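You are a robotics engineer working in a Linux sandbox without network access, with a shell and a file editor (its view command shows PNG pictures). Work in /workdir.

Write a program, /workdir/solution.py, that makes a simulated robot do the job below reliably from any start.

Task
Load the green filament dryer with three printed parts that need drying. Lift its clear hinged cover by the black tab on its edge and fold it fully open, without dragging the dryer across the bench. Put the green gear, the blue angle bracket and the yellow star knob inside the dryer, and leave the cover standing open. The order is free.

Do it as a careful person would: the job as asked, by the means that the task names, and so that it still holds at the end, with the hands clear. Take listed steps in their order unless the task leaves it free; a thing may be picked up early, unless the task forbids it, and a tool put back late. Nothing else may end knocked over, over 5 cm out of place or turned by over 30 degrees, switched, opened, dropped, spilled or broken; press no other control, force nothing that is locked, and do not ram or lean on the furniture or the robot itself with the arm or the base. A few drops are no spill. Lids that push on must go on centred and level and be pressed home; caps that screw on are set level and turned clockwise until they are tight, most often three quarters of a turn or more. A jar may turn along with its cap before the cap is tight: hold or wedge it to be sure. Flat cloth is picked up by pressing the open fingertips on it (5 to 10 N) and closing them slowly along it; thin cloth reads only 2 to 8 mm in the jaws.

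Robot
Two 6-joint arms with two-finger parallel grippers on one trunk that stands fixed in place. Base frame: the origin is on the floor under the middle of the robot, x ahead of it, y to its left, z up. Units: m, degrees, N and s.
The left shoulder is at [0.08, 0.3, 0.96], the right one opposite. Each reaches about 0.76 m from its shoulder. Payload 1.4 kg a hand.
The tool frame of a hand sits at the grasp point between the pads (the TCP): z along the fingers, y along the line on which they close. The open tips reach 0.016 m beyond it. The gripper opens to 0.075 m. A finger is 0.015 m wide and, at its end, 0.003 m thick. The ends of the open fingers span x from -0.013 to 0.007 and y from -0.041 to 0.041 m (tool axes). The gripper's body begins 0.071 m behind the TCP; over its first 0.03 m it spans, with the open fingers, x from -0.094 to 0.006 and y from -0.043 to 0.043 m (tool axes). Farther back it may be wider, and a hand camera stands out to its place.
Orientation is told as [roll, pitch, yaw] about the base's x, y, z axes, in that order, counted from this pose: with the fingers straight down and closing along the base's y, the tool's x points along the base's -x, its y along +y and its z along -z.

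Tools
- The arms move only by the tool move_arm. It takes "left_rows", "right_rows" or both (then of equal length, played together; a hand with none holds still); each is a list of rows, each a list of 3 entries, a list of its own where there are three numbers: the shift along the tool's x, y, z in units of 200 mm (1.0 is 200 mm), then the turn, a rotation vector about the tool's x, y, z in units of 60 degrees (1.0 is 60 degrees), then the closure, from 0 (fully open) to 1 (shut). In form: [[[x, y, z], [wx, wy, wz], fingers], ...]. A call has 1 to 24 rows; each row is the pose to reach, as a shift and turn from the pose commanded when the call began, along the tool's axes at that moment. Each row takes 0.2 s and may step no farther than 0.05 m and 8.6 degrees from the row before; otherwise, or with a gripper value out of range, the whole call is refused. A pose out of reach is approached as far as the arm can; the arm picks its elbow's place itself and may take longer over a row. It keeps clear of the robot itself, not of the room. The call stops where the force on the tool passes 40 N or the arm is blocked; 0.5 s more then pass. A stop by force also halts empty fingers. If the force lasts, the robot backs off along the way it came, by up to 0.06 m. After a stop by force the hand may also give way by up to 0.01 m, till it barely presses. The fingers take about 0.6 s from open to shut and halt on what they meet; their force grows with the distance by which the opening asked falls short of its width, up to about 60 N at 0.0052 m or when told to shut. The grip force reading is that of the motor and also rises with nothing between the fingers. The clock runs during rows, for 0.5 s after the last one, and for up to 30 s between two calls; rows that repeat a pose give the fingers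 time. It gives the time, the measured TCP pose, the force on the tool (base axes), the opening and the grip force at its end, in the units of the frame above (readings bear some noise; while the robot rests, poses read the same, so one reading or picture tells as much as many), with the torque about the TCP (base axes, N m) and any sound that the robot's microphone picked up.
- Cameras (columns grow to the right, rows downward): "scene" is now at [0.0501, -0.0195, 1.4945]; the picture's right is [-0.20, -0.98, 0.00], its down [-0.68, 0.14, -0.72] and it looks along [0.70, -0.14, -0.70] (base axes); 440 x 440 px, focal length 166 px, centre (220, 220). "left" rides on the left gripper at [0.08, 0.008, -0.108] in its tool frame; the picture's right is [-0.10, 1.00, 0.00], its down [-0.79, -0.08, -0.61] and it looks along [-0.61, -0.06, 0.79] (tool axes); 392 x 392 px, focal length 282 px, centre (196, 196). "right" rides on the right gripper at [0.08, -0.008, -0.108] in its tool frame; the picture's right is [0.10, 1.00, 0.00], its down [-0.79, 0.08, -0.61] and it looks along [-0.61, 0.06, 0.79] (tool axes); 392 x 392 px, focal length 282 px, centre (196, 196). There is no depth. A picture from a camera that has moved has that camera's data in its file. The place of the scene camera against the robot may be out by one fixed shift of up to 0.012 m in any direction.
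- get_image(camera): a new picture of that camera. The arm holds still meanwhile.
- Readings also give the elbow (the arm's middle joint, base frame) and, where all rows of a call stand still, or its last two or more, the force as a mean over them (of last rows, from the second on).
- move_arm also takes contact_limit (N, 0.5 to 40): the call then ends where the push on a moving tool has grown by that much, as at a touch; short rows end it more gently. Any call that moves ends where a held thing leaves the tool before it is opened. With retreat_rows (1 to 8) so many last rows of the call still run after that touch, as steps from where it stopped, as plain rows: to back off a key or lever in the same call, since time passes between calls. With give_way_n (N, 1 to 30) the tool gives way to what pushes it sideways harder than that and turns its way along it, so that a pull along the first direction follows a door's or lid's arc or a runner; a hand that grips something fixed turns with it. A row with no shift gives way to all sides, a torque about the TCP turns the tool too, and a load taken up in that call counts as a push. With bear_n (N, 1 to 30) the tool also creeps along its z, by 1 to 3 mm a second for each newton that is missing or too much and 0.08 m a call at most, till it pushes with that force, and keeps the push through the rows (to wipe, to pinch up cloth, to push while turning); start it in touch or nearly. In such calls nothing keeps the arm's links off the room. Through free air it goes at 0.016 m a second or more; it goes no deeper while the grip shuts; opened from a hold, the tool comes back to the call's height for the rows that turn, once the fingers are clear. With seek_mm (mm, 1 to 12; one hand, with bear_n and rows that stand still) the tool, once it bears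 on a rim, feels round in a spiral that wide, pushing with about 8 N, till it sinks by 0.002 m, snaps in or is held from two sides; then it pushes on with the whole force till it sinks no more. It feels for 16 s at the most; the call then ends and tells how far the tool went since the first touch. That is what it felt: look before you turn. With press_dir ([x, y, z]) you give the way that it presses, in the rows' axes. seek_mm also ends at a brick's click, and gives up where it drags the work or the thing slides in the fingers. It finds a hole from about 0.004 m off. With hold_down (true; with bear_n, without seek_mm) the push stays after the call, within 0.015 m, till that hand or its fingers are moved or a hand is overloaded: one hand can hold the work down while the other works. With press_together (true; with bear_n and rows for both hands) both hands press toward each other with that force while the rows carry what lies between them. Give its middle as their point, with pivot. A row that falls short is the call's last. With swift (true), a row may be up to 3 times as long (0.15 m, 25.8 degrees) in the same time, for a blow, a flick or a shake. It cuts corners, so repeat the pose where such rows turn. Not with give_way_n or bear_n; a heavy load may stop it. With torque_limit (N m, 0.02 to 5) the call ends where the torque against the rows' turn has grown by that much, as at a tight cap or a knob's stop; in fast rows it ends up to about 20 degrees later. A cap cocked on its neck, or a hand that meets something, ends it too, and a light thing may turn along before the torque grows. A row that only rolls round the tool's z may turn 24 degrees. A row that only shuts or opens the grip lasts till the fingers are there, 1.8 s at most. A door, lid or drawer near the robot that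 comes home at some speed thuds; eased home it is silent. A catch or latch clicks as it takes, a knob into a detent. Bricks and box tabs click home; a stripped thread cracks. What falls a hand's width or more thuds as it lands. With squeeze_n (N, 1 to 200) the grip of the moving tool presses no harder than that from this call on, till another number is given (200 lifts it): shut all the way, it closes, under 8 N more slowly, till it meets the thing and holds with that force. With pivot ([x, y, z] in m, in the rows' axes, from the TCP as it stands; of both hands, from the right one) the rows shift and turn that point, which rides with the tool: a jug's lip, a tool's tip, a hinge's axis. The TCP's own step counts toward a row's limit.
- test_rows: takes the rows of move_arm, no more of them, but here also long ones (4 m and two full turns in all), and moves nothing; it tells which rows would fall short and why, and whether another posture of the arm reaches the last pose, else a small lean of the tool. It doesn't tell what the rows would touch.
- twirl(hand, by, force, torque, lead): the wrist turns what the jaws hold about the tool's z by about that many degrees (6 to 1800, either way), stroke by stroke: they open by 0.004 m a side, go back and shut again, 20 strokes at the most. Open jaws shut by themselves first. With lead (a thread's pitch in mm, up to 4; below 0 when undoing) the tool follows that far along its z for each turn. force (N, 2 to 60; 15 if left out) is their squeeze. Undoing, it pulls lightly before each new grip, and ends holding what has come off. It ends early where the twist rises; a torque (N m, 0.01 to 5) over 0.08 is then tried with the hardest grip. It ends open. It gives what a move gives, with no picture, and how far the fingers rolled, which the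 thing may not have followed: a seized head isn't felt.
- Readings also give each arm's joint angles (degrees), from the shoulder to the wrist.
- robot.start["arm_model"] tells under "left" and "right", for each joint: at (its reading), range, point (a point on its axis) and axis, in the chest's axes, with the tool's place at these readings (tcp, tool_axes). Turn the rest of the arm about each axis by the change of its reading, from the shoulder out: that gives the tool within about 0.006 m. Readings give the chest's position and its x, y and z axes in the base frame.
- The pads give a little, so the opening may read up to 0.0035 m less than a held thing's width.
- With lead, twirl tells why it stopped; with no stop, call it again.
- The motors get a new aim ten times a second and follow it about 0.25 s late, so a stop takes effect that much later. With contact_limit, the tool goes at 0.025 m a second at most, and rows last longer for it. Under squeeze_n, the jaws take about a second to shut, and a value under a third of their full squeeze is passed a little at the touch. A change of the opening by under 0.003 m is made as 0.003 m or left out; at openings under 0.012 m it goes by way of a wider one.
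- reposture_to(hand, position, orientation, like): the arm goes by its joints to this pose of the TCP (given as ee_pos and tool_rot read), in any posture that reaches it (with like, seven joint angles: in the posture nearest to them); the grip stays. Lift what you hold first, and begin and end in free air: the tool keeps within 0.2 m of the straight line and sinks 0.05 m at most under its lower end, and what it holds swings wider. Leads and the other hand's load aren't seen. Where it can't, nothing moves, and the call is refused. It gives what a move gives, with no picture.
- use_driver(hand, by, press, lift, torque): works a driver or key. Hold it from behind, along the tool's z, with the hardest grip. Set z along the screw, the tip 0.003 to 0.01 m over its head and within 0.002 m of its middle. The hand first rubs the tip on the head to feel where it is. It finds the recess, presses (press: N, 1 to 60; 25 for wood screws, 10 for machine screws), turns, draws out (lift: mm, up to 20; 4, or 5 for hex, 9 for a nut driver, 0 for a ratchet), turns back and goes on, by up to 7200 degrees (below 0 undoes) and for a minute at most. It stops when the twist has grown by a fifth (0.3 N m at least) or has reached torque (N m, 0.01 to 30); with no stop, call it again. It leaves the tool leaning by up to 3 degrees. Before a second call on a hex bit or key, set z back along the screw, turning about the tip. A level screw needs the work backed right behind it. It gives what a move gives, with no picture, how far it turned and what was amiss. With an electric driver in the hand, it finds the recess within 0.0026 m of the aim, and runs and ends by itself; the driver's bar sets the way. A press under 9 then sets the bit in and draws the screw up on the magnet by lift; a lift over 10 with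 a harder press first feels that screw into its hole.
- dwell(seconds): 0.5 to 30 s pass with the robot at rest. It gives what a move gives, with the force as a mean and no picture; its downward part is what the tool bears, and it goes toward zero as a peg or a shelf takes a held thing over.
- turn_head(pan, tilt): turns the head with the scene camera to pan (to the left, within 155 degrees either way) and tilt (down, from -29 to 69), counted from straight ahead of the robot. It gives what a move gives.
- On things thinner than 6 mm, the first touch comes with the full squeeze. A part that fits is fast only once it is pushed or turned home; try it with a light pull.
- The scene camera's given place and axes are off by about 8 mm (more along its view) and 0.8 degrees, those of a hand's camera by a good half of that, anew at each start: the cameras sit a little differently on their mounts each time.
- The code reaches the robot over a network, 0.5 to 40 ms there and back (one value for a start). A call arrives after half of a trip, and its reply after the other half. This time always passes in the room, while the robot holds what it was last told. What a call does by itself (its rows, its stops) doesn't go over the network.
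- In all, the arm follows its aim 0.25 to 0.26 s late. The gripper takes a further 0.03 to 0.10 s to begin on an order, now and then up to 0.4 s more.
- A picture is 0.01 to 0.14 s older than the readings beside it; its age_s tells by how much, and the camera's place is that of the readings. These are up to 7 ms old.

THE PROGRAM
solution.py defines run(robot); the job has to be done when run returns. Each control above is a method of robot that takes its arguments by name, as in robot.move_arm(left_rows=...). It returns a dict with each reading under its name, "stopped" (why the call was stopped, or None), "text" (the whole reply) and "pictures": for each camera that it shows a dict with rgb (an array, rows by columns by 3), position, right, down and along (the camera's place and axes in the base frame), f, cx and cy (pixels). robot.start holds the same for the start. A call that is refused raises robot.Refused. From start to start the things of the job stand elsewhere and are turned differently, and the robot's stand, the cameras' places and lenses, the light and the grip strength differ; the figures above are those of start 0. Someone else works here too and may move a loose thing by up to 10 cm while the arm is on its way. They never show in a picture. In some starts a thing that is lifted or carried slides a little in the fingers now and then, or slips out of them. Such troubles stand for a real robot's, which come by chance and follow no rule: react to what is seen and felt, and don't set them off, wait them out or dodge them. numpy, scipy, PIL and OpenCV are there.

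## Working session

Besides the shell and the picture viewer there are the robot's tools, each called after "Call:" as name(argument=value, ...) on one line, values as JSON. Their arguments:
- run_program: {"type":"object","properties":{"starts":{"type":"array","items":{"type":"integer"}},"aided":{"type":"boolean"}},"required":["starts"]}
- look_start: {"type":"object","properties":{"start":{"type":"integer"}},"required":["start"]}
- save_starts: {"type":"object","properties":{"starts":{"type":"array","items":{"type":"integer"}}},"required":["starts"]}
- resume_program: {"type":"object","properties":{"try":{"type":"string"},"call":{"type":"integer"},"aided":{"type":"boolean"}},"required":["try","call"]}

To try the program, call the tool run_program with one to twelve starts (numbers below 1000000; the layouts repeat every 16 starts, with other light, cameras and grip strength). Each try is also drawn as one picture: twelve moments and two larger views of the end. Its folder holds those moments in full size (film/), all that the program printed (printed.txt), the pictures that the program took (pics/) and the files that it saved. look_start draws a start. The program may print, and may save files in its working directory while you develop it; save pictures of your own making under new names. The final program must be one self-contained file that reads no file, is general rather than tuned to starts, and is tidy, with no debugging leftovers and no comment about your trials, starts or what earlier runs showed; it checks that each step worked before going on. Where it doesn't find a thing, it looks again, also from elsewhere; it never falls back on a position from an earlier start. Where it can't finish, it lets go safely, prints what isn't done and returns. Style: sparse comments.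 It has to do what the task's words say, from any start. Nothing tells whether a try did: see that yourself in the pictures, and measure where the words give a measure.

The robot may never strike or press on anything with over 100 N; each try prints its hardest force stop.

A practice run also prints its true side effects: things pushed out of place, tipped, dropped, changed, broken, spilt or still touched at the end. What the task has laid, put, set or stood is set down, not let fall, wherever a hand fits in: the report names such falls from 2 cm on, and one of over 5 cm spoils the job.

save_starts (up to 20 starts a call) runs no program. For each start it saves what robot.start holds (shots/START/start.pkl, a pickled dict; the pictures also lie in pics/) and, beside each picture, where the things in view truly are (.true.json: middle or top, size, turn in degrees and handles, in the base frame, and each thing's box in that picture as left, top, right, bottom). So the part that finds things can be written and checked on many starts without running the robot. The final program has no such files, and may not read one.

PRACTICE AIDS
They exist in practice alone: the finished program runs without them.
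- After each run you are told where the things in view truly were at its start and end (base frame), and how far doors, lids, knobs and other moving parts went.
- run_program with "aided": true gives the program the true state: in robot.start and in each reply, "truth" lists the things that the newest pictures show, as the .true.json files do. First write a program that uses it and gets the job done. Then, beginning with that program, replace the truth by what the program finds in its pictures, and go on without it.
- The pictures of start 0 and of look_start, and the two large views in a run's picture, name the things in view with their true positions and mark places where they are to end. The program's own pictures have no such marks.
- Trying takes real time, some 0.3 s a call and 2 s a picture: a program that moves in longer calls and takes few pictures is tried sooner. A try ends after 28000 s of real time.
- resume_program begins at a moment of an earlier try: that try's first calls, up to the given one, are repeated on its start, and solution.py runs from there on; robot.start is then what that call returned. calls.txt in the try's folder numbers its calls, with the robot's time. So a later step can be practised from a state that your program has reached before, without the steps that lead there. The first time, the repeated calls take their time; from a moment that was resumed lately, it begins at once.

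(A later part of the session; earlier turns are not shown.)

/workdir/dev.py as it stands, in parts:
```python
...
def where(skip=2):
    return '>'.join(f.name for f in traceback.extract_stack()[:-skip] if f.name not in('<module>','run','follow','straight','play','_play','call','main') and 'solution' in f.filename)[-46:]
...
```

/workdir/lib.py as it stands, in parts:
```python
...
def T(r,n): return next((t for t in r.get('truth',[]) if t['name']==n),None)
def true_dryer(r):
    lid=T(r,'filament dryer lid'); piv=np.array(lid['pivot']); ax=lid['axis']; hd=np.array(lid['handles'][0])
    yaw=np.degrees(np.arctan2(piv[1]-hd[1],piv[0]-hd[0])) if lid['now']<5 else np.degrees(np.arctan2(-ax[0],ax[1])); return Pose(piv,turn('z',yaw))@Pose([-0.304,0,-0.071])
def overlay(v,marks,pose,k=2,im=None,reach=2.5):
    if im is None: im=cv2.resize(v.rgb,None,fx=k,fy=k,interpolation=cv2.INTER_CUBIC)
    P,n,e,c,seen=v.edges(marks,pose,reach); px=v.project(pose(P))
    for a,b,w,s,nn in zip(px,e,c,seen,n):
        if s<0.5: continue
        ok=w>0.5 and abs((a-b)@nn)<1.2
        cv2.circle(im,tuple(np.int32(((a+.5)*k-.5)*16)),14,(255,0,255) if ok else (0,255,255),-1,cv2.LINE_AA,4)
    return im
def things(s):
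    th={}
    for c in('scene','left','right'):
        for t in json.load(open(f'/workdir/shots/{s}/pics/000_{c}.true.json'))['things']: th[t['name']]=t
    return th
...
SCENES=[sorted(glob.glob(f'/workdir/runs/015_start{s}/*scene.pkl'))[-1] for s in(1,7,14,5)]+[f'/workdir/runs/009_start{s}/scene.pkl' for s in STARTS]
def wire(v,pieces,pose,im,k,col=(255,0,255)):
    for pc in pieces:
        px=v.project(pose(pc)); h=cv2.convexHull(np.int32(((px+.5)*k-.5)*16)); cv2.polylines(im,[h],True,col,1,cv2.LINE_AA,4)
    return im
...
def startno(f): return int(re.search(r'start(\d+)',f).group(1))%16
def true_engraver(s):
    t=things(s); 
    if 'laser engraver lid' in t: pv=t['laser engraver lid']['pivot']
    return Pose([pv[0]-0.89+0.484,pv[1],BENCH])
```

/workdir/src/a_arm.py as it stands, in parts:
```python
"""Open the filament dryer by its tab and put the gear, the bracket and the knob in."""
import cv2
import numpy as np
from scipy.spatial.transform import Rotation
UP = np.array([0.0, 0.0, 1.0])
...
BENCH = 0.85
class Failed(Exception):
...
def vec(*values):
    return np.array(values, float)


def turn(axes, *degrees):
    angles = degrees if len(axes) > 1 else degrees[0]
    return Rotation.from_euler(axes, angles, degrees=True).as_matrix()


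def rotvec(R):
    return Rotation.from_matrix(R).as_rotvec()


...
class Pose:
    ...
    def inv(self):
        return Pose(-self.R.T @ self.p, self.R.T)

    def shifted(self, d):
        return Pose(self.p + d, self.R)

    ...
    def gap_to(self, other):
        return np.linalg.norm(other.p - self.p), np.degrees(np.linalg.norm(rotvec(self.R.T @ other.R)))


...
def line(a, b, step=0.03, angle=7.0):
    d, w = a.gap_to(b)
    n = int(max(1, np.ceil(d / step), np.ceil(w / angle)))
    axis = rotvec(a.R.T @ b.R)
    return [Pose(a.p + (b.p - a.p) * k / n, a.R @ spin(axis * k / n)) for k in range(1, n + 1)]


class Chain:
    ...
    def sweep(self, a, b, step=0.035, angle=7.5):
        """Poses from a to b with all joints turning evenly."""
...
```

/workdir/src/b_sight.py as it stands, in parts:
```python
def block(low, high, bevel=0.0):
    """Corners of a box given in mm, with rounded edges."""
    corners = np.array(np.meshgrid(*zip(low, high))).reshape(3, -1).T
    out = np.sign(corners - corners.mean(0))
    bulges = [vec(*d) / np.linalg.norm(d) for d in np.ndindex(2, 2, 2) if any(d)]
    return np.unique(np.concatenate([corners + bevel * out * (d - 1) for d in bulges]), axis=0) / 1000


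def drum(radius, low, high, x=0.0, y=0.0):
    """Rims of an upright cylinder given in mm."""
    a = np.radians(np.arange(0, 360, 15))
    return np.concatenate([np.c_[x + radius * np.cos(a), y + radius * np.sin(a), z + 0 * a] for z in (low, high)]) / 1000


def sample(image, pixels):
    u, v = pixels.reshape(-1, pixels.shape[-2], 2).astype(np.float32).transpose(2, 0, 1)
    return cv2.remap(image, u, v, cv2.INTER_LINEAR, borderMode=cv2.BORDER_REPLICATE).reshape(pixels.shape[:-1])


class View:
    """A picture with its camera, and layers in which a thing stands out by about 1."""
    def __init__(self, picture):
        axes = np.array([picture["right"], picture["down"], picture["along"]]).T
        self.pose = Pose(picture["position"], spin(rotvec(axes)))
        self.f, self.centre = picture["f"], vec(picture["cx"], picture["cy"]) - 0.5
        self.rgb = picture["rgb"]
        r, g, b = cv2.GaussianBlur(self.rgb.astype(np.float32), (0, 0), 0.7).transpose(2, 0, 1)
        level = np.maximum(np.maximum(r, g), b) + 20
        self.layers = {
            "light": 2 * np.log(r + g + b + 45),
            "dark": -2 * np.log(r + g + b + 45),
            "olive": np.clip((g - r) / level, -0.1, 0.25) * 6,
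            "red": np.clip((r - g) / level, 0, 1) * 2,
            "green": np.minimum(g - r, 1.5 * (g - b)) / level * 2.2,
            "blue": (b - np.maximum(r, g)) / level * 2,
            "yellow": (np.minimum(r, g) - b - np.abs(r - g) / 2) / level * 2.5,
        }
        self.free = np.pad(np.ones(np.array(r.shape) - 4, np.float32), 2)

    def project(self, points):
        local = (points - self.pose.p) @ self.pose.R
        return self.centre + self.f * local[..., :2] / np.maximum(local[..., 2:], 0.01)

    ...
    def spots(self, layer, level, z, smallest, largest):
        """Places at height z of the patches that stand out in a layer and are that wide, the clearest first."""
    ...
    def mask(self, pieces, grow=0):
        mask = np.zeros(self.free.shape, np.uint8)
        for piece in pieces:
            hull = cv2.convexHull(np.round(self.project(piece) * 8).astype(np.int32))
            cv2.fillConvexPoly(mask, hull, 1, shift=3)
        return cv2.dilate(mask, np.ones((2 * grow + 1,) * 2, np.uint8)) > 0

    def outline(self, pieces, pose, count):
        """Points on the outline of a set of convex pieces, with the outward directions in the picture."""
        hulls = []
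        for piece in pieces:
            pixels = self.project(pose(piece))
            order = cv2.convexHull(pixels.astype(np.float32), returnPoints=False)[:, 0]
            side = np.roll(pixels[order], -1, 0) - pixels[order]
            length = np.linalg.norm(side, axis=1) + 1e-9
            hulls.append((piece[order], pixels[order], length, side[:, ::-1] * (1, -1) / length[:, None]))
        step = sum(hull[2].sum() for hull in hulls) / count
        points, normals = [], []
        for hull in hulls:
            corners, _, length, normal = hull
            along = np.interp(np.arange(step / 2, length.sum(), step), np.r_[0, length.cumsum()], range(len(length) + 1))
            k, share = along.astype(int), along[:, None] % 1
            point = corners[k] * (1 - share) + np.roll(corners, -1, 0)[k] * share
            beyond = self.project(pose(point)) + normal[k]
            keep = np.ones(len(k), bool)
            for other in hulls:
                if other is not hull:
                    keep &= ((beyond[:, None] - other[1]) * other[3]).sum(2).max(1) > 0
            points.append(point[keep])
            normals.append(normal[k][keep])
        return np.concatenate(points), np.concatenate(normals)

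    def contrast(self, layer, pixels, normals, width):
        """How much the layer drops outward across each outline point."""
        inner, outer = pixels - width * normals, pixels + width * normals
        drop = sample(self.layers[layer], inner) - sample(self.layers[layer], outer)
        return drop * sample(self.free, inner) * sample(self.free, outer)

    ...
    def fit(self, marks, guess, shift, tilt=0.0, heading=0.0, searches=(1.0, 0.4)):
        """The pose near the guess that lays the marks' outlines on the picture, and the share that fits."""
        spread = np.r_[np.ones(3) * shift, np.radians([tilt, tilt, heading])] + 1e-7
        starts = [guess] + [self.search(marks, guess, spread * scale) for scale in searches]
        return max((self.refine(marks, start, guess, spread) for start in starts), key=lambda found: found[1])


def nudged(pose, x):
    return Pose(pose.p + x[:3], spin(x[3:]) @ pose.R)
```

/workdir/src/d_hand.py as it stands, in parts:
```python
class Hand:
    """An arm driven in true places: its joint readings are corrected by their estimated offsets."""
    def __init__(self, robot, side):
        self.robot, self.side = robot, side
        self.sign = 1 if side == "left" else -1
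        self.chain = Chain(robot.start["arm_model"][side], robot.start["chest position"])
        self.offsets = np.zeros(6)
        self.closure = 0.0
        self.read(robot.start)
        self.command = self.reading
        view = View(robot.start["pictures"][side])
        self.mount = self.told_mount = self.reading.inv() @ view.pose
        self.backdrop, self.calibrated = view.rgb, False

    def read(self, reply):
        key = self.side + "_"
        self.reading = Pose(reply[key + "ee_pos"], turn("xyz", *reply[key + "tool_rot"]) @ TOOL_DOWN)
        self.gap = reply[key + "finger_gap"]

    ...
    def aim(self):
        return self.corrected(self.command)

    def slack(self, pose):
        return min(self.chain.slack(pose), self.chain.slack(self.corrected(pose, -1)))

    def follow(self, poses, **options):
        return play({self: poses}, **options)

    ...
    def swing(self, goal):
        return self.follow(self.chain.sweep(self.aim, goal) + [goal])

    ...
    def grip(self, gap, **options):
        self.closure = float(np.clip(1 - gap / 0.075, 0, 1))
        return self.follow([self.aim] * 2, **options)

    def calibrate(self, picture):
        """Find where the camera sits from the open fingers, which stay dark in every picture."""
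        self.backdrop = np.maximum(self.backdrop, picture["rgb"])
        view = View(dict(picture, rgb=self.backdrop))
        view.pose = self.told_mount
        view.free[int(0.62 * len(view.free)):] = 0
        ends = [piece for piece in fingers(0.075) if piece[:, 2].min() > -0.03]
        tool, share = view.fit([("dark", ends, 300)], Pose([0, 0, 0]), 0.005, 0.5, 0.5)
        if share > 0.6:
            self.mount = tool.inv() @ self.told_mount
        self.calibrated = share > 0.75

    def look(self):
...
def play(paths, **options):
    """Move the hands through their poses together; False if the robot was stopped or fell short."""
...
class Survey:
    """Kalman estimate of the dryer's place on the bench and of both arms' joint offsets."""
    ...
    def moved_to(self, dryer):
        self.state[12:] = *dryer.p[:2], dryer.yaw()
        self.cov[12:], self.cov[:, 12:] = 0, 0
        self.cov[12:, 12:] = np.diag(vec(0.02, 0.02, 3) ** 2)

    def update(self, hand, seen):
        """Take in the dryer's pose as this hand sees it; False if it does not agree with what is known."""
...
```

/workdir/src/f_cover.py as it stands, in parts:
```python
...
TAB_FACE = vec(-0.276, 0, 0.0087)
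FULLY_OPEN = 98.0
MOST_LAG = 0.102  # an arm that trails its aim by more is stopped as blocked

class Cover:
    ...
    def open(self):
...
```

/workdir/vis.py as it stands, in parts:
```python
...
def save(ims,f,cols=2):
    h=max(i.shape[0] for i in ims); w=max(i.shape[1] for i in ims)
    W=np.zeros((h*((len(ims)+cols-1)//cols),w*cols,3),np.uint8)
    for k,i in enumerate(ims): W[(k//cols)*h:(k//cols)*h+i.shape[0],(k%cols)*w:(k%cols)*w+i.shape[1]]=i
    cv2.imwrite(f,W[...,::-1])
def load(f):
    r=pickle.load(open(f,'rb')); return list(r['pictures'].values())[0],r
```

View /tmp/a.png

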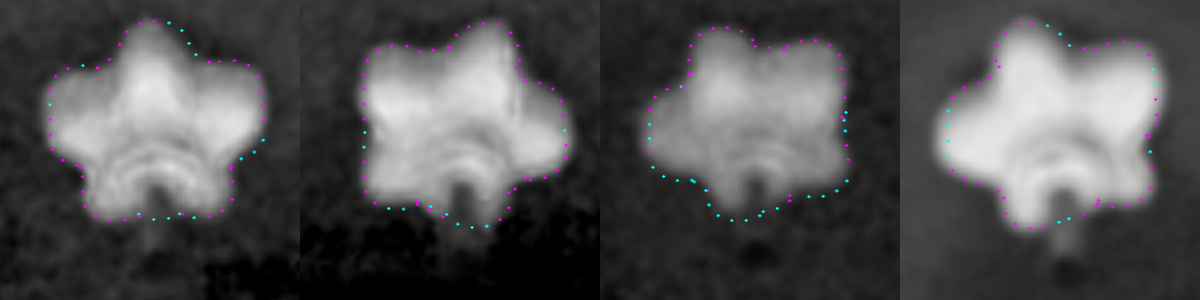

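```bash
cd /workdir && python3 - <<'E'
s=open('src/b_sight.py').read()
s=s.replace('''np.abs(r - g) / 2) / level * 2.5''','''np.abs(r - g) / 2) / level * 3.5''')
s=s.replace('''def sample(image, pixels):''','''def key(y, z):
    """A round key on an upright panel."""
    return drum(11, -3, -3)[:, ::-1] + vec(0, y, z) / 1000


def sample(image, pixels):''')
s=s.replace('''    def outline(self, pieces, pose, count):''','''    def likeness(self, layer, pieces, window):
        """Correlation of a layer with the pieces' silhouette, within a window."""
        window = window & (self.free > 0)
        inside = self.mask(pieces)[window]
        if inside.sum() < 8 or inside.all():
            return 0.0
        return np.corrcoef(inside, self.layers[layer][window])[0, 1]

    def outline(self, pieces, pose, count):''')
open('src/b_sight.py','w').write(s)
E
cat > src/c_models.py <<'E'


# Finger sections in mm: height along the tool's z, front and back edge in x, thickness.
FINGER = np.array([(16, 5.5, -7, 3), (8, 5.5, -13, 5), (-8, 5.5, -25, 8), (-25, 5.5, -45, 15), (-42, 5.5, -94, 22),
                   (-62, 6, -94, 23)])
OPEN = 0.075

# The dryer's frame sits under the middle of its front face, x to the back; the cover's on the hinge.
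BODY = [block((0, -125, 2.7), (44, 125, 70), 5.5), block((44, -125, 2.7), (304, 125, 70), 3)]
DISPLAY = block((-1, -32.6, 20.3), (-1, 49, 39.1))
SWITCH = block((-9.1, 83.4, 15), (-1.8, 98.6, 44.7))
DRYER_MARKS = [("olive", BODY, 200), ("light", [DISPLAY], 80), ("red", [SWITCH], 40)]
DRYER_BOXES = [((0, -125, 0), (57, 125, 70)), ((-18, -105, 0), (0, 105, 50)), ((293, -125, 0), (310, 125, 75)),
               ((0, 112, 0), (304, 125, 70)), ((0, -125, 0), (304, -112, 70))]
HINGE = vec(0.304, 0, 0.070)
TAB = block((-284.5, -28, 8.7), (-259, 28, 17), 2)
COVER_BOXES = [((-260, -125, 0), (0, 125, 53)), ((-286, -29, 8), (-260, 29, 18))]
FULLY_OPEN = 98.0
WELL_FLOOR, DECK = 0.030, 0.070

# The dryer's neighbours on the bench, which the hands have to keep clear of.
START_KEY = key(-60, 55)
ENGRAVER_MARKS = [("red", [block((2, -217, 0), (45, 217, 131), 4)], 160), ("green", [START_KEY], 20),
                  ("red", [key(-110, 55), block((-9, 172, 40), (-2, 188, 70))], 40),
                  ("yellow", [block((-1, -204, 91), (-1, -126, 127))], 40)]
ENGRAVER_BOXES = [((-2, -222, 0), (50, 222, 134)), ((40, -222, 0), (420, 222, 146)), ((-12, 168, 0), (0, 195, 72)),
                  ((-8, -125, 0), (0, -45, 70)), ((50, -65, 0), (72, 65, 182))]
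SPOOL_MARKS = [("dark", [drum(98, 0, 64)], 160)]


def fingers(gap):
    pieces = []
    for side in (1, -1):
        rings = [vec([front, 0, z], [back, 0, z], [front, thick, z], [back, 3, z]) for z, front, back, thick in FINGER]
        rings = [(ring / 1000 + (0, gap / 2, 0)) * (1, side, 1) for ring in rings]
        pieces += [np.r_[a, b] for a, b in zip(rings, rings[1:])]
    return pieces


def hand_balls(gap):
    """Balls on the hand's surface, as x, y, z and radius in its tool frame."""
    balls = [(x, y, z, 0) for x in np.linspace(-94, 6, 8) for y in (-43, -22, 0, 22, 43) for z in (-64, -100)]
    balls += [(-44, 0, -115, 32), (-44, 0, -170, 72), (77, 0, -118, 27), (40, 0, -125, 18), (5, 0, -125, 18)]
    for z in np.linspace(16, -62, 11):
        front, back, thick = (np.interp(-z, -FINGER[:, 0], FINGER[:, k]) for k in (1, 2, 3))
        for share in np.linspace(0, 1, int((front - back) / 14) + 2):
            x, y = front + share * (back - front), 500 * gap + thick + share * (3 - thick)
            balls += [(x, y, z, 0), (x, -y, z, 0)]
    return np.array(balls) / 1000


def cover(angle):
    return Pose(HINGE, turn("y", angle))


class Solid:
    """A box in a frame, given in mm, with its upright edges rounded by a radius."""

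    def __init__(self, frame, low, high, radius=0.0):
        self.local = (frame @ Pose(np.add(low, high) / 2000)).inv()
        self.half, self.radius = np.subtract(high, low) / 2000, radius / 1000

    @classmethod
    def round(cls, place, radius, height):
        return cls(Pose(place), (-radius, -radius, 0), (radius, radius, height), radius)

    def distance(self, points):
        out = np.abs(self.local(points)) - self.half
        flat, above = out[..., :2] + self.radius, out[..., 2]
        beside = np.linalg.norm(np.maximum(flat, 0), axis=-1) + np.minimum(flat.max(-1), 0) - self.radius
        return np.hypot(np.maximum(beside, 0), np.maximum(above, 0)) + np.minimum(np.maximum(beside, above), 0)


# A grip in mm: where, the heading along which the fingers close (None for any), the width that
# they meet, how low their tips may go, and a cost for choosing it.
Grip = namedtuple("Grip", "point heading width floor cost")


class Lie:
    """One way in which a part can rest, centred on its support, with the grips that it then offers."""

    def __init__(self, pieces, R, period, grips, uncoloured=()):
        corners = np.concatenate([*pieces, *uncoloured]) @ R.T
        low, high = corners.min(0), corners.max(0)
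        frame = Pose(-vec(*(low + high)[:2] / 2, low[2]), R)
        self.pieces, self.period = [frame(piece) for piece in pieces], period
        self.grips = [grip._replace(point=frame(vec(*grip.point) / 1000), width=grip.width / 1000,
                                    floor=grip.floor / 1000) for grip in grips]
        self.corners = corners + frame.p
        self.radius, self.height = np.linalg.norm(self.corners[:, :2], axis=1).max(), high[2] - low[2]


class Part:
    """A printed part: its colour layer and level, its width, its lies, and how it was last seen."""

    def __init__(self, name, layer, level, width, lies):
        self.name, self.layer, self.level, self.width, self.lies = name, layer, level, width, lies
        self.lie, self.pose = lies[0], None

    def solid(self):
        return Solid.round(self.pose.p, 1000 * self.lie.radius, 1000 * self.lie.height)


def printed_parts():
    flat = np.eye(3)
    gear = [drum(27, 0, 8), drum(8, 8, 16)]
    bracket = [block((-18, -18, 0), (18, 18, 4)), block((-18, -18, 0), (-14, 18, 36))]
    lobes = [drum(5.5, 0, 10.5, 12 * np.cos(a), 12 * np.sin(a)) for a in np.radians(range(0, 360, 72))]
    knob, screw = lobes + [drum(12.5, 0, 10.5), drum(7, 10.5, 17.5)], [drum(3, 17.5, 35)]
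    return [
        Part("green gear", "green", 0.6, 0.045, [
            Lie(gear, flat, 20, [Grip((0, 0, 13), None, 16, 9, 0), Grip((0, 0, 5), None, 56, 1, 1.5)])]),
        Part("blue angle bracket", "blue", 0.4, 0.034, [
            Lie(bracket, flat, 360, [Grip((-16, 0, 21), 0, 4, 10, 0), Grip((-16, 0, 18), 90, 36, 9, 0.5)]),
            Lie(bracket, turn("x", 90), 360, [Grip((-16, 0, 24), 0, 4, 9, 0), Grip((6, 0, 2), 90, 4, 9, 0)]),
            Lie(bracket, turn("y", 135), 180, [Grip((-16, 0, 2), 90, 36, 4, 0)])]),
        Part("yellow star knob", "yellow", 0.9, 0.028, [
            Lie(knob, flat, 72, [Grip((0, 0, 17), None, 14, 12, 0), Grip((0, 0, 6), None, 32, 2, 1.5)], screw),
            *[Lie(knob, turn("y", tilt), 360, [Grip((0, 0, 5), 90, 33, 4, 0)], screw) for tilt in (90, 115)]]),
    ]
E
cat > src/e_room.py <<'E'


class Room:
    """What is known of the bench, and how the hands get about above it."""

    def __init__(self, robot):
        self.robot = robot
        self.hands = [Hand(robot, "left"), Hand(robot, "right")]
        self.parts = printed_parts()
        self.survey = self.engraver = self.spool = None
        self.angle = 0.0

    @property
    def dryer(self):
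        return self.survey.dryer

    def marks(self):
        return DRYER_MARKS + [("dark", [cover(0)(TAB)], 80)] if self.angle < 1 else DRYER_MARKS

    def in_well(self, place, margin=0.0):
        x, y, _ = self.dryer.inv()(place)
        return 0.057 + margin < x < 0.293 - margin and abs(y) < 0.112 - margin

    def solids(self, without=None):
        found = [Solid(self.dryer, *box) for box in DRYER_BOXES]
        found += [Solid(self.dryer @ cover(self.angle), *box) for box in COVER_BOXES]
        if self.engraver:
            found += [Solid(self.engraver, *box) for box in ENGRAVER_BOXES]
        if self.spool:
            found.append(Solid.round(self.spool.p, 102, 66))
        return found + [part.solid() for part in self.parts if part.pose and part is not without]

    def clearance(self, poses, balls, without=None):
        """The free space round the balls at each pose; what is near the fingertips may come down to the ground."""
        points, radius = np.array([pose(balls[:, :3]) for pose in poses]), balls[:, 3]
        free = np.min([solid.distance(points) for solid in self.solids(without)], axis=0) - radius
        floor = Solid(self.dryer, (0, -125, 0), (304, 125, 1000 * WELL_FLOOR)).distance(points)
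        ground = np.minimum(floor, points[..., 2] - BENCH - 0.008) - radius
        return np.minimum(free.min(1), ground[:, balls[:, 2] < -0.05].min(1))

    def route(self, hand, a, b, balls, without=None):
        """Poses from a to b that keep the balls clear, rising no more than need be; None if there are none."""
        need = min(0.02, self.clearance([a, b], balls, without).min() - 0.002)
        for top in np.arange(min(a.p[2], b.p[2]), BENCH + 0.36, 0.025):
            up, over = (pose.shifted(UP * max(top - pose.p[2], 0)) for pose in (a, b))
            if min(hand.chain.slack(up), hand.chain.slack(over)) > -5:
                fine = line(a, up, 0.012) + hand.chain.sweep(up, over, 0.012, 3) + line(over, b, 0.012)
                if self.clearance(fine, balls, without).min() >= need:
                    return line(a, up) + hand.chain.sweep(up, over) + line(over, b, 0.02)
        return None

    def travel(self, hand, goal):
        path = self.route(hand, hand.aim, goal, hand_balls(OPEN))
        if path is None:
            raise Failed("there is no clear way for the hand")
        if not hand.follow(path):
            raise Failed("the hand was stopped on its way")

    def park(self, hand):
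        if hand.aim.gap_to(hand.parked)[0] > 0.02:
            self.travel(hand, hand.parked)

    def start(self):
        """Raise the hands, let their cameras see the fingers against the wall, and get them out of view."""
        play({hand: [hand.aim.shifted(0.11 * UP)] for hand in self.hands})
        play({hand: hand.chain.sweep(hand.aim, Pose([0.27, hand.sign * 0.36, 1.12], aim(0, 60))) for hand in self.hands})
        for hand in self.hands:
            hand.look()
        play({hand: hand.chain.sweep(hand.aim, hand.parked) for hand in self.hands})

    def views(self):
        """Pictures of the bench: the scene camera's as it stands, then with the head turned, then the hands'."""
        def scene():
            return View(self.robot.get_image(camera="scene")["pictures"]["scene"])

        yield scene()
        yield scene()
        if "head pan, tilt" in self.robot.start:
            for pan in (0, 30, -30):
                self.robot.turn_head(pan=pan, tilt=45)
                yield scene()
        for hand in self.hands:
            hand.swing(Pose([0.27, hand.sign * 0.22, 1.15], aim(-hand.sign * 25, 30)))
            view = hand.look()
            hand.swing(hand.parked)
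            yield view

    @staticmethod
    def best_fit(view, marks, guesses, shift, tilt, heading, least):
        fits = [view.fit(marks, guess, shift, tilt, heading, [1]) for guess in guesses]
        pose, share = max(fits, key=lambda fit: fit[1], default=(None, 0))
        return pose if share > least else None

    def overview(self):
        """A picture of the whole bench, its camera set right by where the dryer shows in it."""
        for hand in self.hands:
            self.park(hand)
        for view in self.views():
            guesses = [Pose(spot - SWITCH.mean(0)) for spot in view.spots("red", 0.8, BENCH + 0.03, 0.008, 0.035)]
            known = [self.dryer] if self.survey else []
            seen = self.best_fit(view, self.marks(), known + guesses, vec(0.012, 0.012, 0.006), 0.8, 10, 0.52)
            if seen:
                break
        else:
            raise Failed("the dryer is not to be seen")
        if not self.survey:
            self.survey = Survey(self.hands, seen)
        elif np.any(np.array(self.dryer.gap_to(seen)) > (0.045, 4)):
            self.survey.moved_to(seen)
        view.pose = self.dryer @ seen.inv() @ view.pose
        self.find_neighbours(view)
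        return view

    def find_neighbours(self, view):
        flat = vec(1, 1, 0.1)
        guesses = [Pose(spot - START_KEY.mean(0)) for spot in view.spots("green", 0.45, BENCH + 0.055, 0.006, 0.03)]
        self.engraver = self.best_fit(view, ENGRAVER_MARKS, guesses, 0.012 * flat, 0, 2, 0.5) or self.engraver
        guesses = []
        for spot in view.spots("red", 0.8, BENCH + 0.032, 0.025, 0.12):
            away = (spot - view.pose.p) * (1, 1, 0)
            guesses.append(Pose(spot - 0.032 * UP + 0.075 * away / np.linalg.norm(away)))
        self.spool = self.best_fit(view, SPOOL_MARKS, guesses, 0.03 * flat, 0, 0, 0.55) or self.spool

    def sight_dryer(self, hand, point=UP * 0):
        """The dryer's pose, placed so that its point lies where this hand sees it."""
        seen, share = hand.look().fit(self.marks(), self.dryer, 0.012, 2.5, 2.5)
        in_tool = hand.pose.inv() @ seen
        if share < 0.45 or not self.survey.update(hand, seen):
            raise Failed("the dryer is not where it was")
        return self.dryer.shifted((hand.pose @ in_tool)(point) - self.dryer(point))

    def face_dryer(self, hand):
        """Show this hand's camera the dryer's front, which tells how far the arm is from its readings."""
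        poses = [self.dryer @ Pose([-0.05, hand.sign * y, 0.13], aim(-hand.sign * yaw, 38))
                 for y, yaw in ((0.02, 0), (0.05, 10), (0.08, 20), (0.12, 30))]
        self.travel(hand, max(poses, key=lambda pose: min(hand.slack(pose), 25)))
        self.sight_dryer(hand)
E
python3 - <<'E'
s=open('/workdir/src/a_arm.py').read()
s=s.replace('import cv2\n','from collections import namedtuple\n\nimport cv2\n')
open('/workdir/src/a_arm.py','w').write(s)
s=open('/workdir/src/d_hand.py').read()
s=s.replace('''        self.offsets = np.zeros(6)
''','''        self.parked = Pose([0.20, self.sign * 0.52, 1.05], aim(self.sign * 45, 25))
        self.offsets = np.zeros(6)
''').replace('gap / 0.075','gap / OPEN').replace('fingers(0.075)','fingers(OPEN)')
open('/workdir/src/d_hand.py','w').write(s)
s=open('/workdir/src/f_cover.py').read()
s=s.replace('FULLY_OPEN = 98.0\n','')
open('/workdir/src/f_cover.py','w').write(s)
E
cat >> lib.py <<'E'
class FakeRobot:
    def __init__(s,n,pic=None): s.start=pickle.load(open(f'/workdir/shots/{n%16}/start.pkl','rb')); s.pic=pic
    def get_image(s,camera): return {'pictures':{camera:s.pic}}
def fake_room(n,pic=None,angle=98):
    room=Room(FakeRobot(n,pic)); room.angle=angle; room.park=lambda h:None
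    room.survey=Survey(room.hands,true_dryer({'truth':list(things(n%16).values())})); return room
E
cat > t3.py <<'E'
from lib import *
import time
for f in SCENES:
    p,r=load(f); s=startno(f); room=fake_room(s,p,0 if '009' in f else 98); t0=time.time()
    v=room.overview(); th=things(s); E=true_engraver(s)
    o=f"{f[14:26]} eng {((room.engraver.p-E.p)*1000).round() if room.engraver else None} spool {((room.spool.p-th['filament spool']['centre'])[:2]*1000).round() if room.spool else None}"
    sc=[]
    for a in np.arange(0,106,1.):
        P,N=v.outline([TAB],room.dryer@cover(a),60); sc.append(np.clip(v.contrast('dark',v.project((room.dryer@cover(a))(P)),N,1.5),-0.3,1.5).mean())
    sc=np.array(sc); k=sc.argmax(); far=np.where(np.abs(np.arange(106)-k)>15,sc,-1)
    print(o,'angle',k,sc[k].round(2),'next',far.argmax(),far.max().round(2),'t %.1f'%(time.time()-t0))
E
python3 t3.py
```

```text
015_start1/p eng [-0. -9.  0.] spool [-3.  3.] angle 105 1.06 next 55 0.49 t 2.6
015_start7/p eng [-3.  0. -0.] spool None angle 99 1.24 next 17 0.29 t 3.2
015_start14/ eng [ 1. -2.  0.] spool [0. 4.] angle 103 1.42 next 15 0.59 t 2.6
015_start5/p eng None spool [-3.  6.] angle 105 0.76 next 38 0.5 t 2.4
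009_start0/s eng None spool [-9.  7.] angle 56 0.94 next 0 0.74 t 3.1
009_start1/s eng [ 1. -6. -0.] spool [-4.  1.] angle 54 0.77 next 0 0.65 t 2.5
009_start3/s eng [-2. -3. -0.] spool [-1.  0.] angle 56 0.83 next 0 0.7 t 1.9
009_start4/s eng [-0. -5. -0.] spool [-3.  5.] angle 58 0.89 next 0 0.77 t 2.5
009_start6/s eng [-1. -1. -0.] spool [-2.  3.] angle 59 0.76 next 0 0.66 t 3.0
009_start7/s eng [-3.  1. -0.] spool None angle 0 0.62 next 77 0.49 t 3.4
009_start9/s eng [ 4. -7.  0.] spool [-5. -3.] angle 56 0.95 next 0 0.71 t 2.7
009_start10/ eng [-0. -2. -0.] spool [-4.  2.] angle 55 0.86 next 0 0.68 t 2.2
009_start13/ eng [ 3. -5. -0.] spool [-4.  1.] angle 59 0.78 next 0 0.7 t 2.3
009_start14/ eng [-0. -0.  0.] spool [0. 3.] angle 65 0.76 next 0 0.64 t 2.5
```

```bash
cd /workdir && cat > t4.py <<'E'
from lib import *
ims=[]
for f in SCENES[:4]:
    p,r=load(f); s=startno(f); room=fake_room(s,p,98); v=room.overview(); v0=View(p)
    print(((v.pose.p-v0.pose.p)*1000).round(1),np.degrees(rotvec(v.pose.R@v0.pose.R.T)).round(2))
    k=8; im=cv2.resize(p['rgb'],None,fx=k,fy=k,interpolation=cv2.INTER_CUBIC)
    wire(v,[TAB,block((-259,-125,0),(0,125,52))],room.dryer@cover(98),im,k); wire(v,[TAB],room.dryer@cover(90),im,k,(0,200,255))
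    c=np.int32(v.project((room.dryer@cover(98))(TAB.mean(0)))*k); ims.append(im[c[1]-120:c[1]+180,c[0]-150:c[0]+150])
    k=3 if v.f<300 else 1.3; im=cv2.resize(p['rgb'],None,fx=k,fy=k,interpolation=cv2.INTER_CUBIC); overlay(v,DRYER_MARKS,room.dryer,k,im)
    c=np.int32(v.project(room.dryer([0.13,0,0.04]))*k); ims.append(im[c[1]-150:c[1]+150,c[0]-150:c[0]+150])
    print(T(r,'filament dryer lid'))
save(ims[::2]+ims[1::2],'/tmp/a.png',4)
E
python3 t4.py
```

```text
[-23.2  -7.4   1.8] [ 0.    0.65 -0.17]
{'name': 'filament dryer lid', 'centre': [0.759, 0.05, 1.051], 'handles': [[0.757, 0.05, 1.193]], 'moves': 'turns', 'axis': [0.0, 1.0, 0.0], 'pivot': [0.706, 0.05, 0.921], 'now': 98.0, 'shut_open': [0.0, 98.0]}
[ 0.3 12.  -0.8] [-0.48 -0.18 -0.44]
{'name': 'filament dryer lid', 'centre': [0.768, -0.027, 1.051], 'handles': [[0.767, -0.027, 1.193]], 'moves': 'turns', 'axis': [0.12, 0.99, 0.0], 'pivot': [0.716, -0.021, 0.921], 'now': 98.0, 'shut_open': [0.0, 98.0]}
[18.1  3.4  0.6] [-0.02  0.47 -0.27]
{'name': 'filament dryer lid', 'centre': [0.809, 0.15, 1.051], 'handles': [[0.807, 0.15, 1.193]], 'moves': 'turns', 'axis': [0.0, 1.0, 0.0], 'pivot': [0.756, 0.15, 0.921], 'now': 98.0, 'shut_open': [0.0, 98.0]}
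[12.3 14.2  1.1] [ 0.01  0.02 -0.42]
{'name': 'filament dryer lid', 'centre': [0.743, -0.025, 1.051], 'handles': [[0.742, -0.025, 1.193]], 'moves': 'turns', 'axis': [0.05, 1.0, 0.0], 'pivot': [0.691, -0.023, 0.921], 'now': 98.0, 'shut_open': [0.0, 98.0]}
```

View /tmp/a.png

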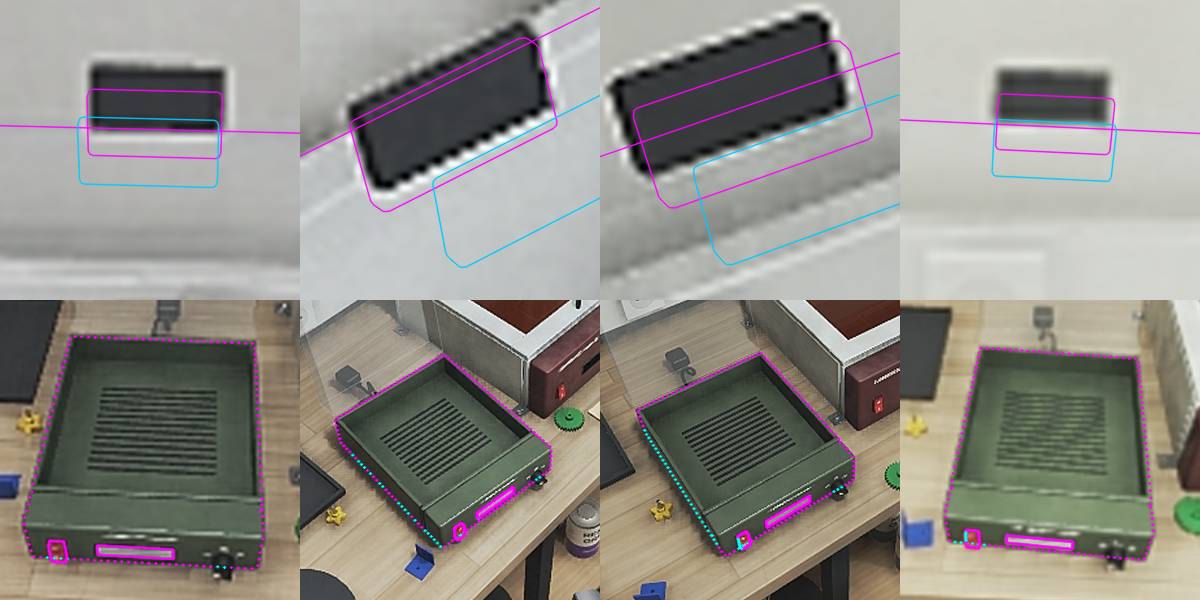

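```bash
cd /workdir && cat > t5.py <<'E'
from lib import *
_init=View.__init__
for sig in (0,4,12):
  def init(v,p):
    _init(v,p)
    r,g,b=cv2.GaussianBlur(v.rgb.astype(np.float32),(0,0),0.7).transpose(2,0,1); level=np.maximum(np.maximum(r,g),b)+20
    if sig: v.layers['olive']=np.clip((g-r)/cv2.GaussianBlur(level,(0,0),sig),-0.25,0.25)*6
  View.__init__=init
  out=[]
  for f in SCENES:
    p,r=load(f); s=startno(f); room=fake_room(s,p,0 if '009' in f else 98); v=View(p)
    seen,sh=v.fit(room.marks(),room.dryer,0.015,0.8,3,[1]); v.pose=room.dryer@seen.inv()@v.pose
    th=things(s); E=true_engraver(s); S=Pose([*th['filament spool']['centre'][:2],BENCH])
    e=v.fit(ENGRAVER_MARKS,E,0.012*vec(1,1,.1),0,2,[1])[0]; sp=v.fit(SPOOL_MARKS,S,0.012*vec(1,1,.1),0,0,[1])[0]
    a=np.nan
    if '015' in f:
        sc=[]
        for a in np.arange(80,112,1.):
            P,N=v.outline([TAB],room.dryer@cover(a),60); sc.append(np.clip(v.contrast('dark',v.project((room.dryer@cover(a))(P)),N,1.5),-0.3,1.5).mean())
        a=80+np.argmax(sc)
    out.append([sh,*(e.p-E.p)[:2]*1000,*(sp.p-S.p)[:2]*1000,a])
  out=np.array(out); print(sig,'mean',out[:,:5].mean(0).round(2),'sd',out[:,:5].std(0).round(2),'angles',out[:4,5],'min share',out[:,0].min().round(2))
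E
python3 t5.py
```

```text
0 mean [ 0.86  0.36 -2.83 -1.29  2.5 ] sd [0.12 2.62 2.43 2.77 2.67] angles [109. 100. 102. 111.] min share 0.63
4 mean [ 0.85  0.54 -1.01 -1.95  1.52] sd [0.11 2.6  2.94 3.08 2.61] angles [106.  99. 102. 111.] min share 0.63
12 mean [ 0.85  0.58 -0.06 -2.09  0.94] sd [0.11 2.57 3.13 3.07 2.67] angles [103.  99. 102. 111.] min share 0.62
```

```bash
cd /workdir && python3 - <<'E'
s=open('src/b_sight.py').read()
s=s.replace('''np.clip((g - r) / level, -0.1, 0.25) * 6,''','''np.clip((g - r) / cv2.GaussianBlur(level, (0, 0), 12), -0.25, 0.25) * 6,''')
open('src/b_sight.py','w').write(s)
E
cat > t6.py <<'E'
from lib import *
from scipy.optimize import least_squares
for f in SCENES[:4]:
    p,r=load(f); s=startno(f); room=fake_room(s,p,98); v=View(p); th=things(s); E=true_engraver(s); d=room.dryer
    S=Pose([*th['filament spool']['centre'][:2],BENCH]); X=[];U=[]
    for nm,marks,pose,pt in(('tab',[('dark',[TAB],60)],d@cover(98),TAB.mean(0)),('switch',[DRYER_MARKS[2]],d,SWITCH.mean(0)),('disp',[DRYER_MARKS[1]],d,DISPLAY.mean(0)),('body',[DRYER_MARKS[0]],d,vec(.15,0,.05)),('eng',ENGRAVER_MARKS,E,vec(0,0,.06)),('spool',SPOOL_MARKS,S,vec(0,0,.03))):
        q,sh=v.fit(marks,pose,0.02,0,0,[1]); u=v.project(q(pt)); X.append(pose(pt)); U.append(u)
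        print(nm,(u-v.project(pose(pt))).round(1),u.round(),round(float(sh),2),end=' | ')
    X=np.array(X);U=np.array(U); base=v.pose
    def res(x):
        v.pose=nudged(base,x); return np.r_[(v.project(X)-U).ravel()/0.3,x[:3]/0.012,x[3:]/0.014]
    x=least_squares(res,np.zeros(6),x_scale=0.01).x; print('\n  ->',(x[:3]*1000).round(),np.degrees(x[3:]).round(2),(res(x)[:-6]*.3).round(1),p['position'],p['f'])
E
python3 t6.py
```

```text
tab [-2.  -8.3] [218. 127.] 1.0 | switch [-1.  -8.9] [182. 272.] 1.0 | disp [-1.8 -8.8] [208. 272.] 1.0 | body [-1.8 -7.6] [214. 232.] 0.95 | eng [-3.  -8.1] [339. 252.] 0.66 | spool [-0.4 -7.7] [ 96. 249.] 0.8 | 
  -> [-9. -8. -3.] [0.02 1.39 0.01] [ 0.1  0.2 -0.4  0.3  0.1  0.1  0.2 -0.2  0.  -0.3 -0.  -0.2] [0.0516 0.0063 1.4941] 218.7
tab [-0.9  0.4] [101.  76.] 1.0 | switch [-0.1  1.3] [183. 291.] 1.0 | disp [-0.2  1.5] [211. 268.] 0.99 | body [-0.6  2. ] [171. 221.] 0.75 | eng [-0.9  2.9] [305. 143.] 0.71 | spool [-1.4  1.4] [ 58. 373.] 0.72 | 
  -> [ -7.  17. -21.] [-1.04 -0.71 -0.29] [ 0.4  0.3 -0.2  0.  -0.1 -0.  -0.  -0.3  0.  -0.3 -0.1  0.2] [-0.0998  0.5683  1.9912] 604.4
tab [-1.4 -3.4] [75. 95.] 1.0 | switch [2.4 2.5] [144. 330.] 0.93 | disp [2.7 2.5] [178. 308.] 1.0 | body [2.  1.5] [145. 253.] 0.71 | eng [3.9 0.1] [305. 192.] 0.71 | spool [-0.4  5.2] [-29. 392.] 0.67 | 
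  -> [24. -4. -8.] [ 0.27  0.53 -0.23] [ 1.1  1.1 -0.1  0.5  0.  -0.3 -0.4 -0.6  0.  -1.2 -0.7  0.2] [-0.0376  0.3914  1.7204] 469.6
tab [ 2.  -1.7] [239. 151.] 1.0 | switch [1.8 2.9] [205. 275.] 0.8 | disp [2.7 3.3] [228. 277.] 1.0 | body [2.6 1.8] [233. 241.] 0.94 | eng [6.7 1.8] [338. 254.] 0.7 | spool [-0.6  2.9] [129. 254.] 0.81 | 
  -> [ 20.   4. -14.] [ 0.54  0.05 -0.04] [ 0.1  0.3  0.1  0.4 -0.1 -0.1 -0.2 -0.2  0.1 -0.2 -0.  -0.2] [0.0516 0.0056 1.4939] 178.3
```

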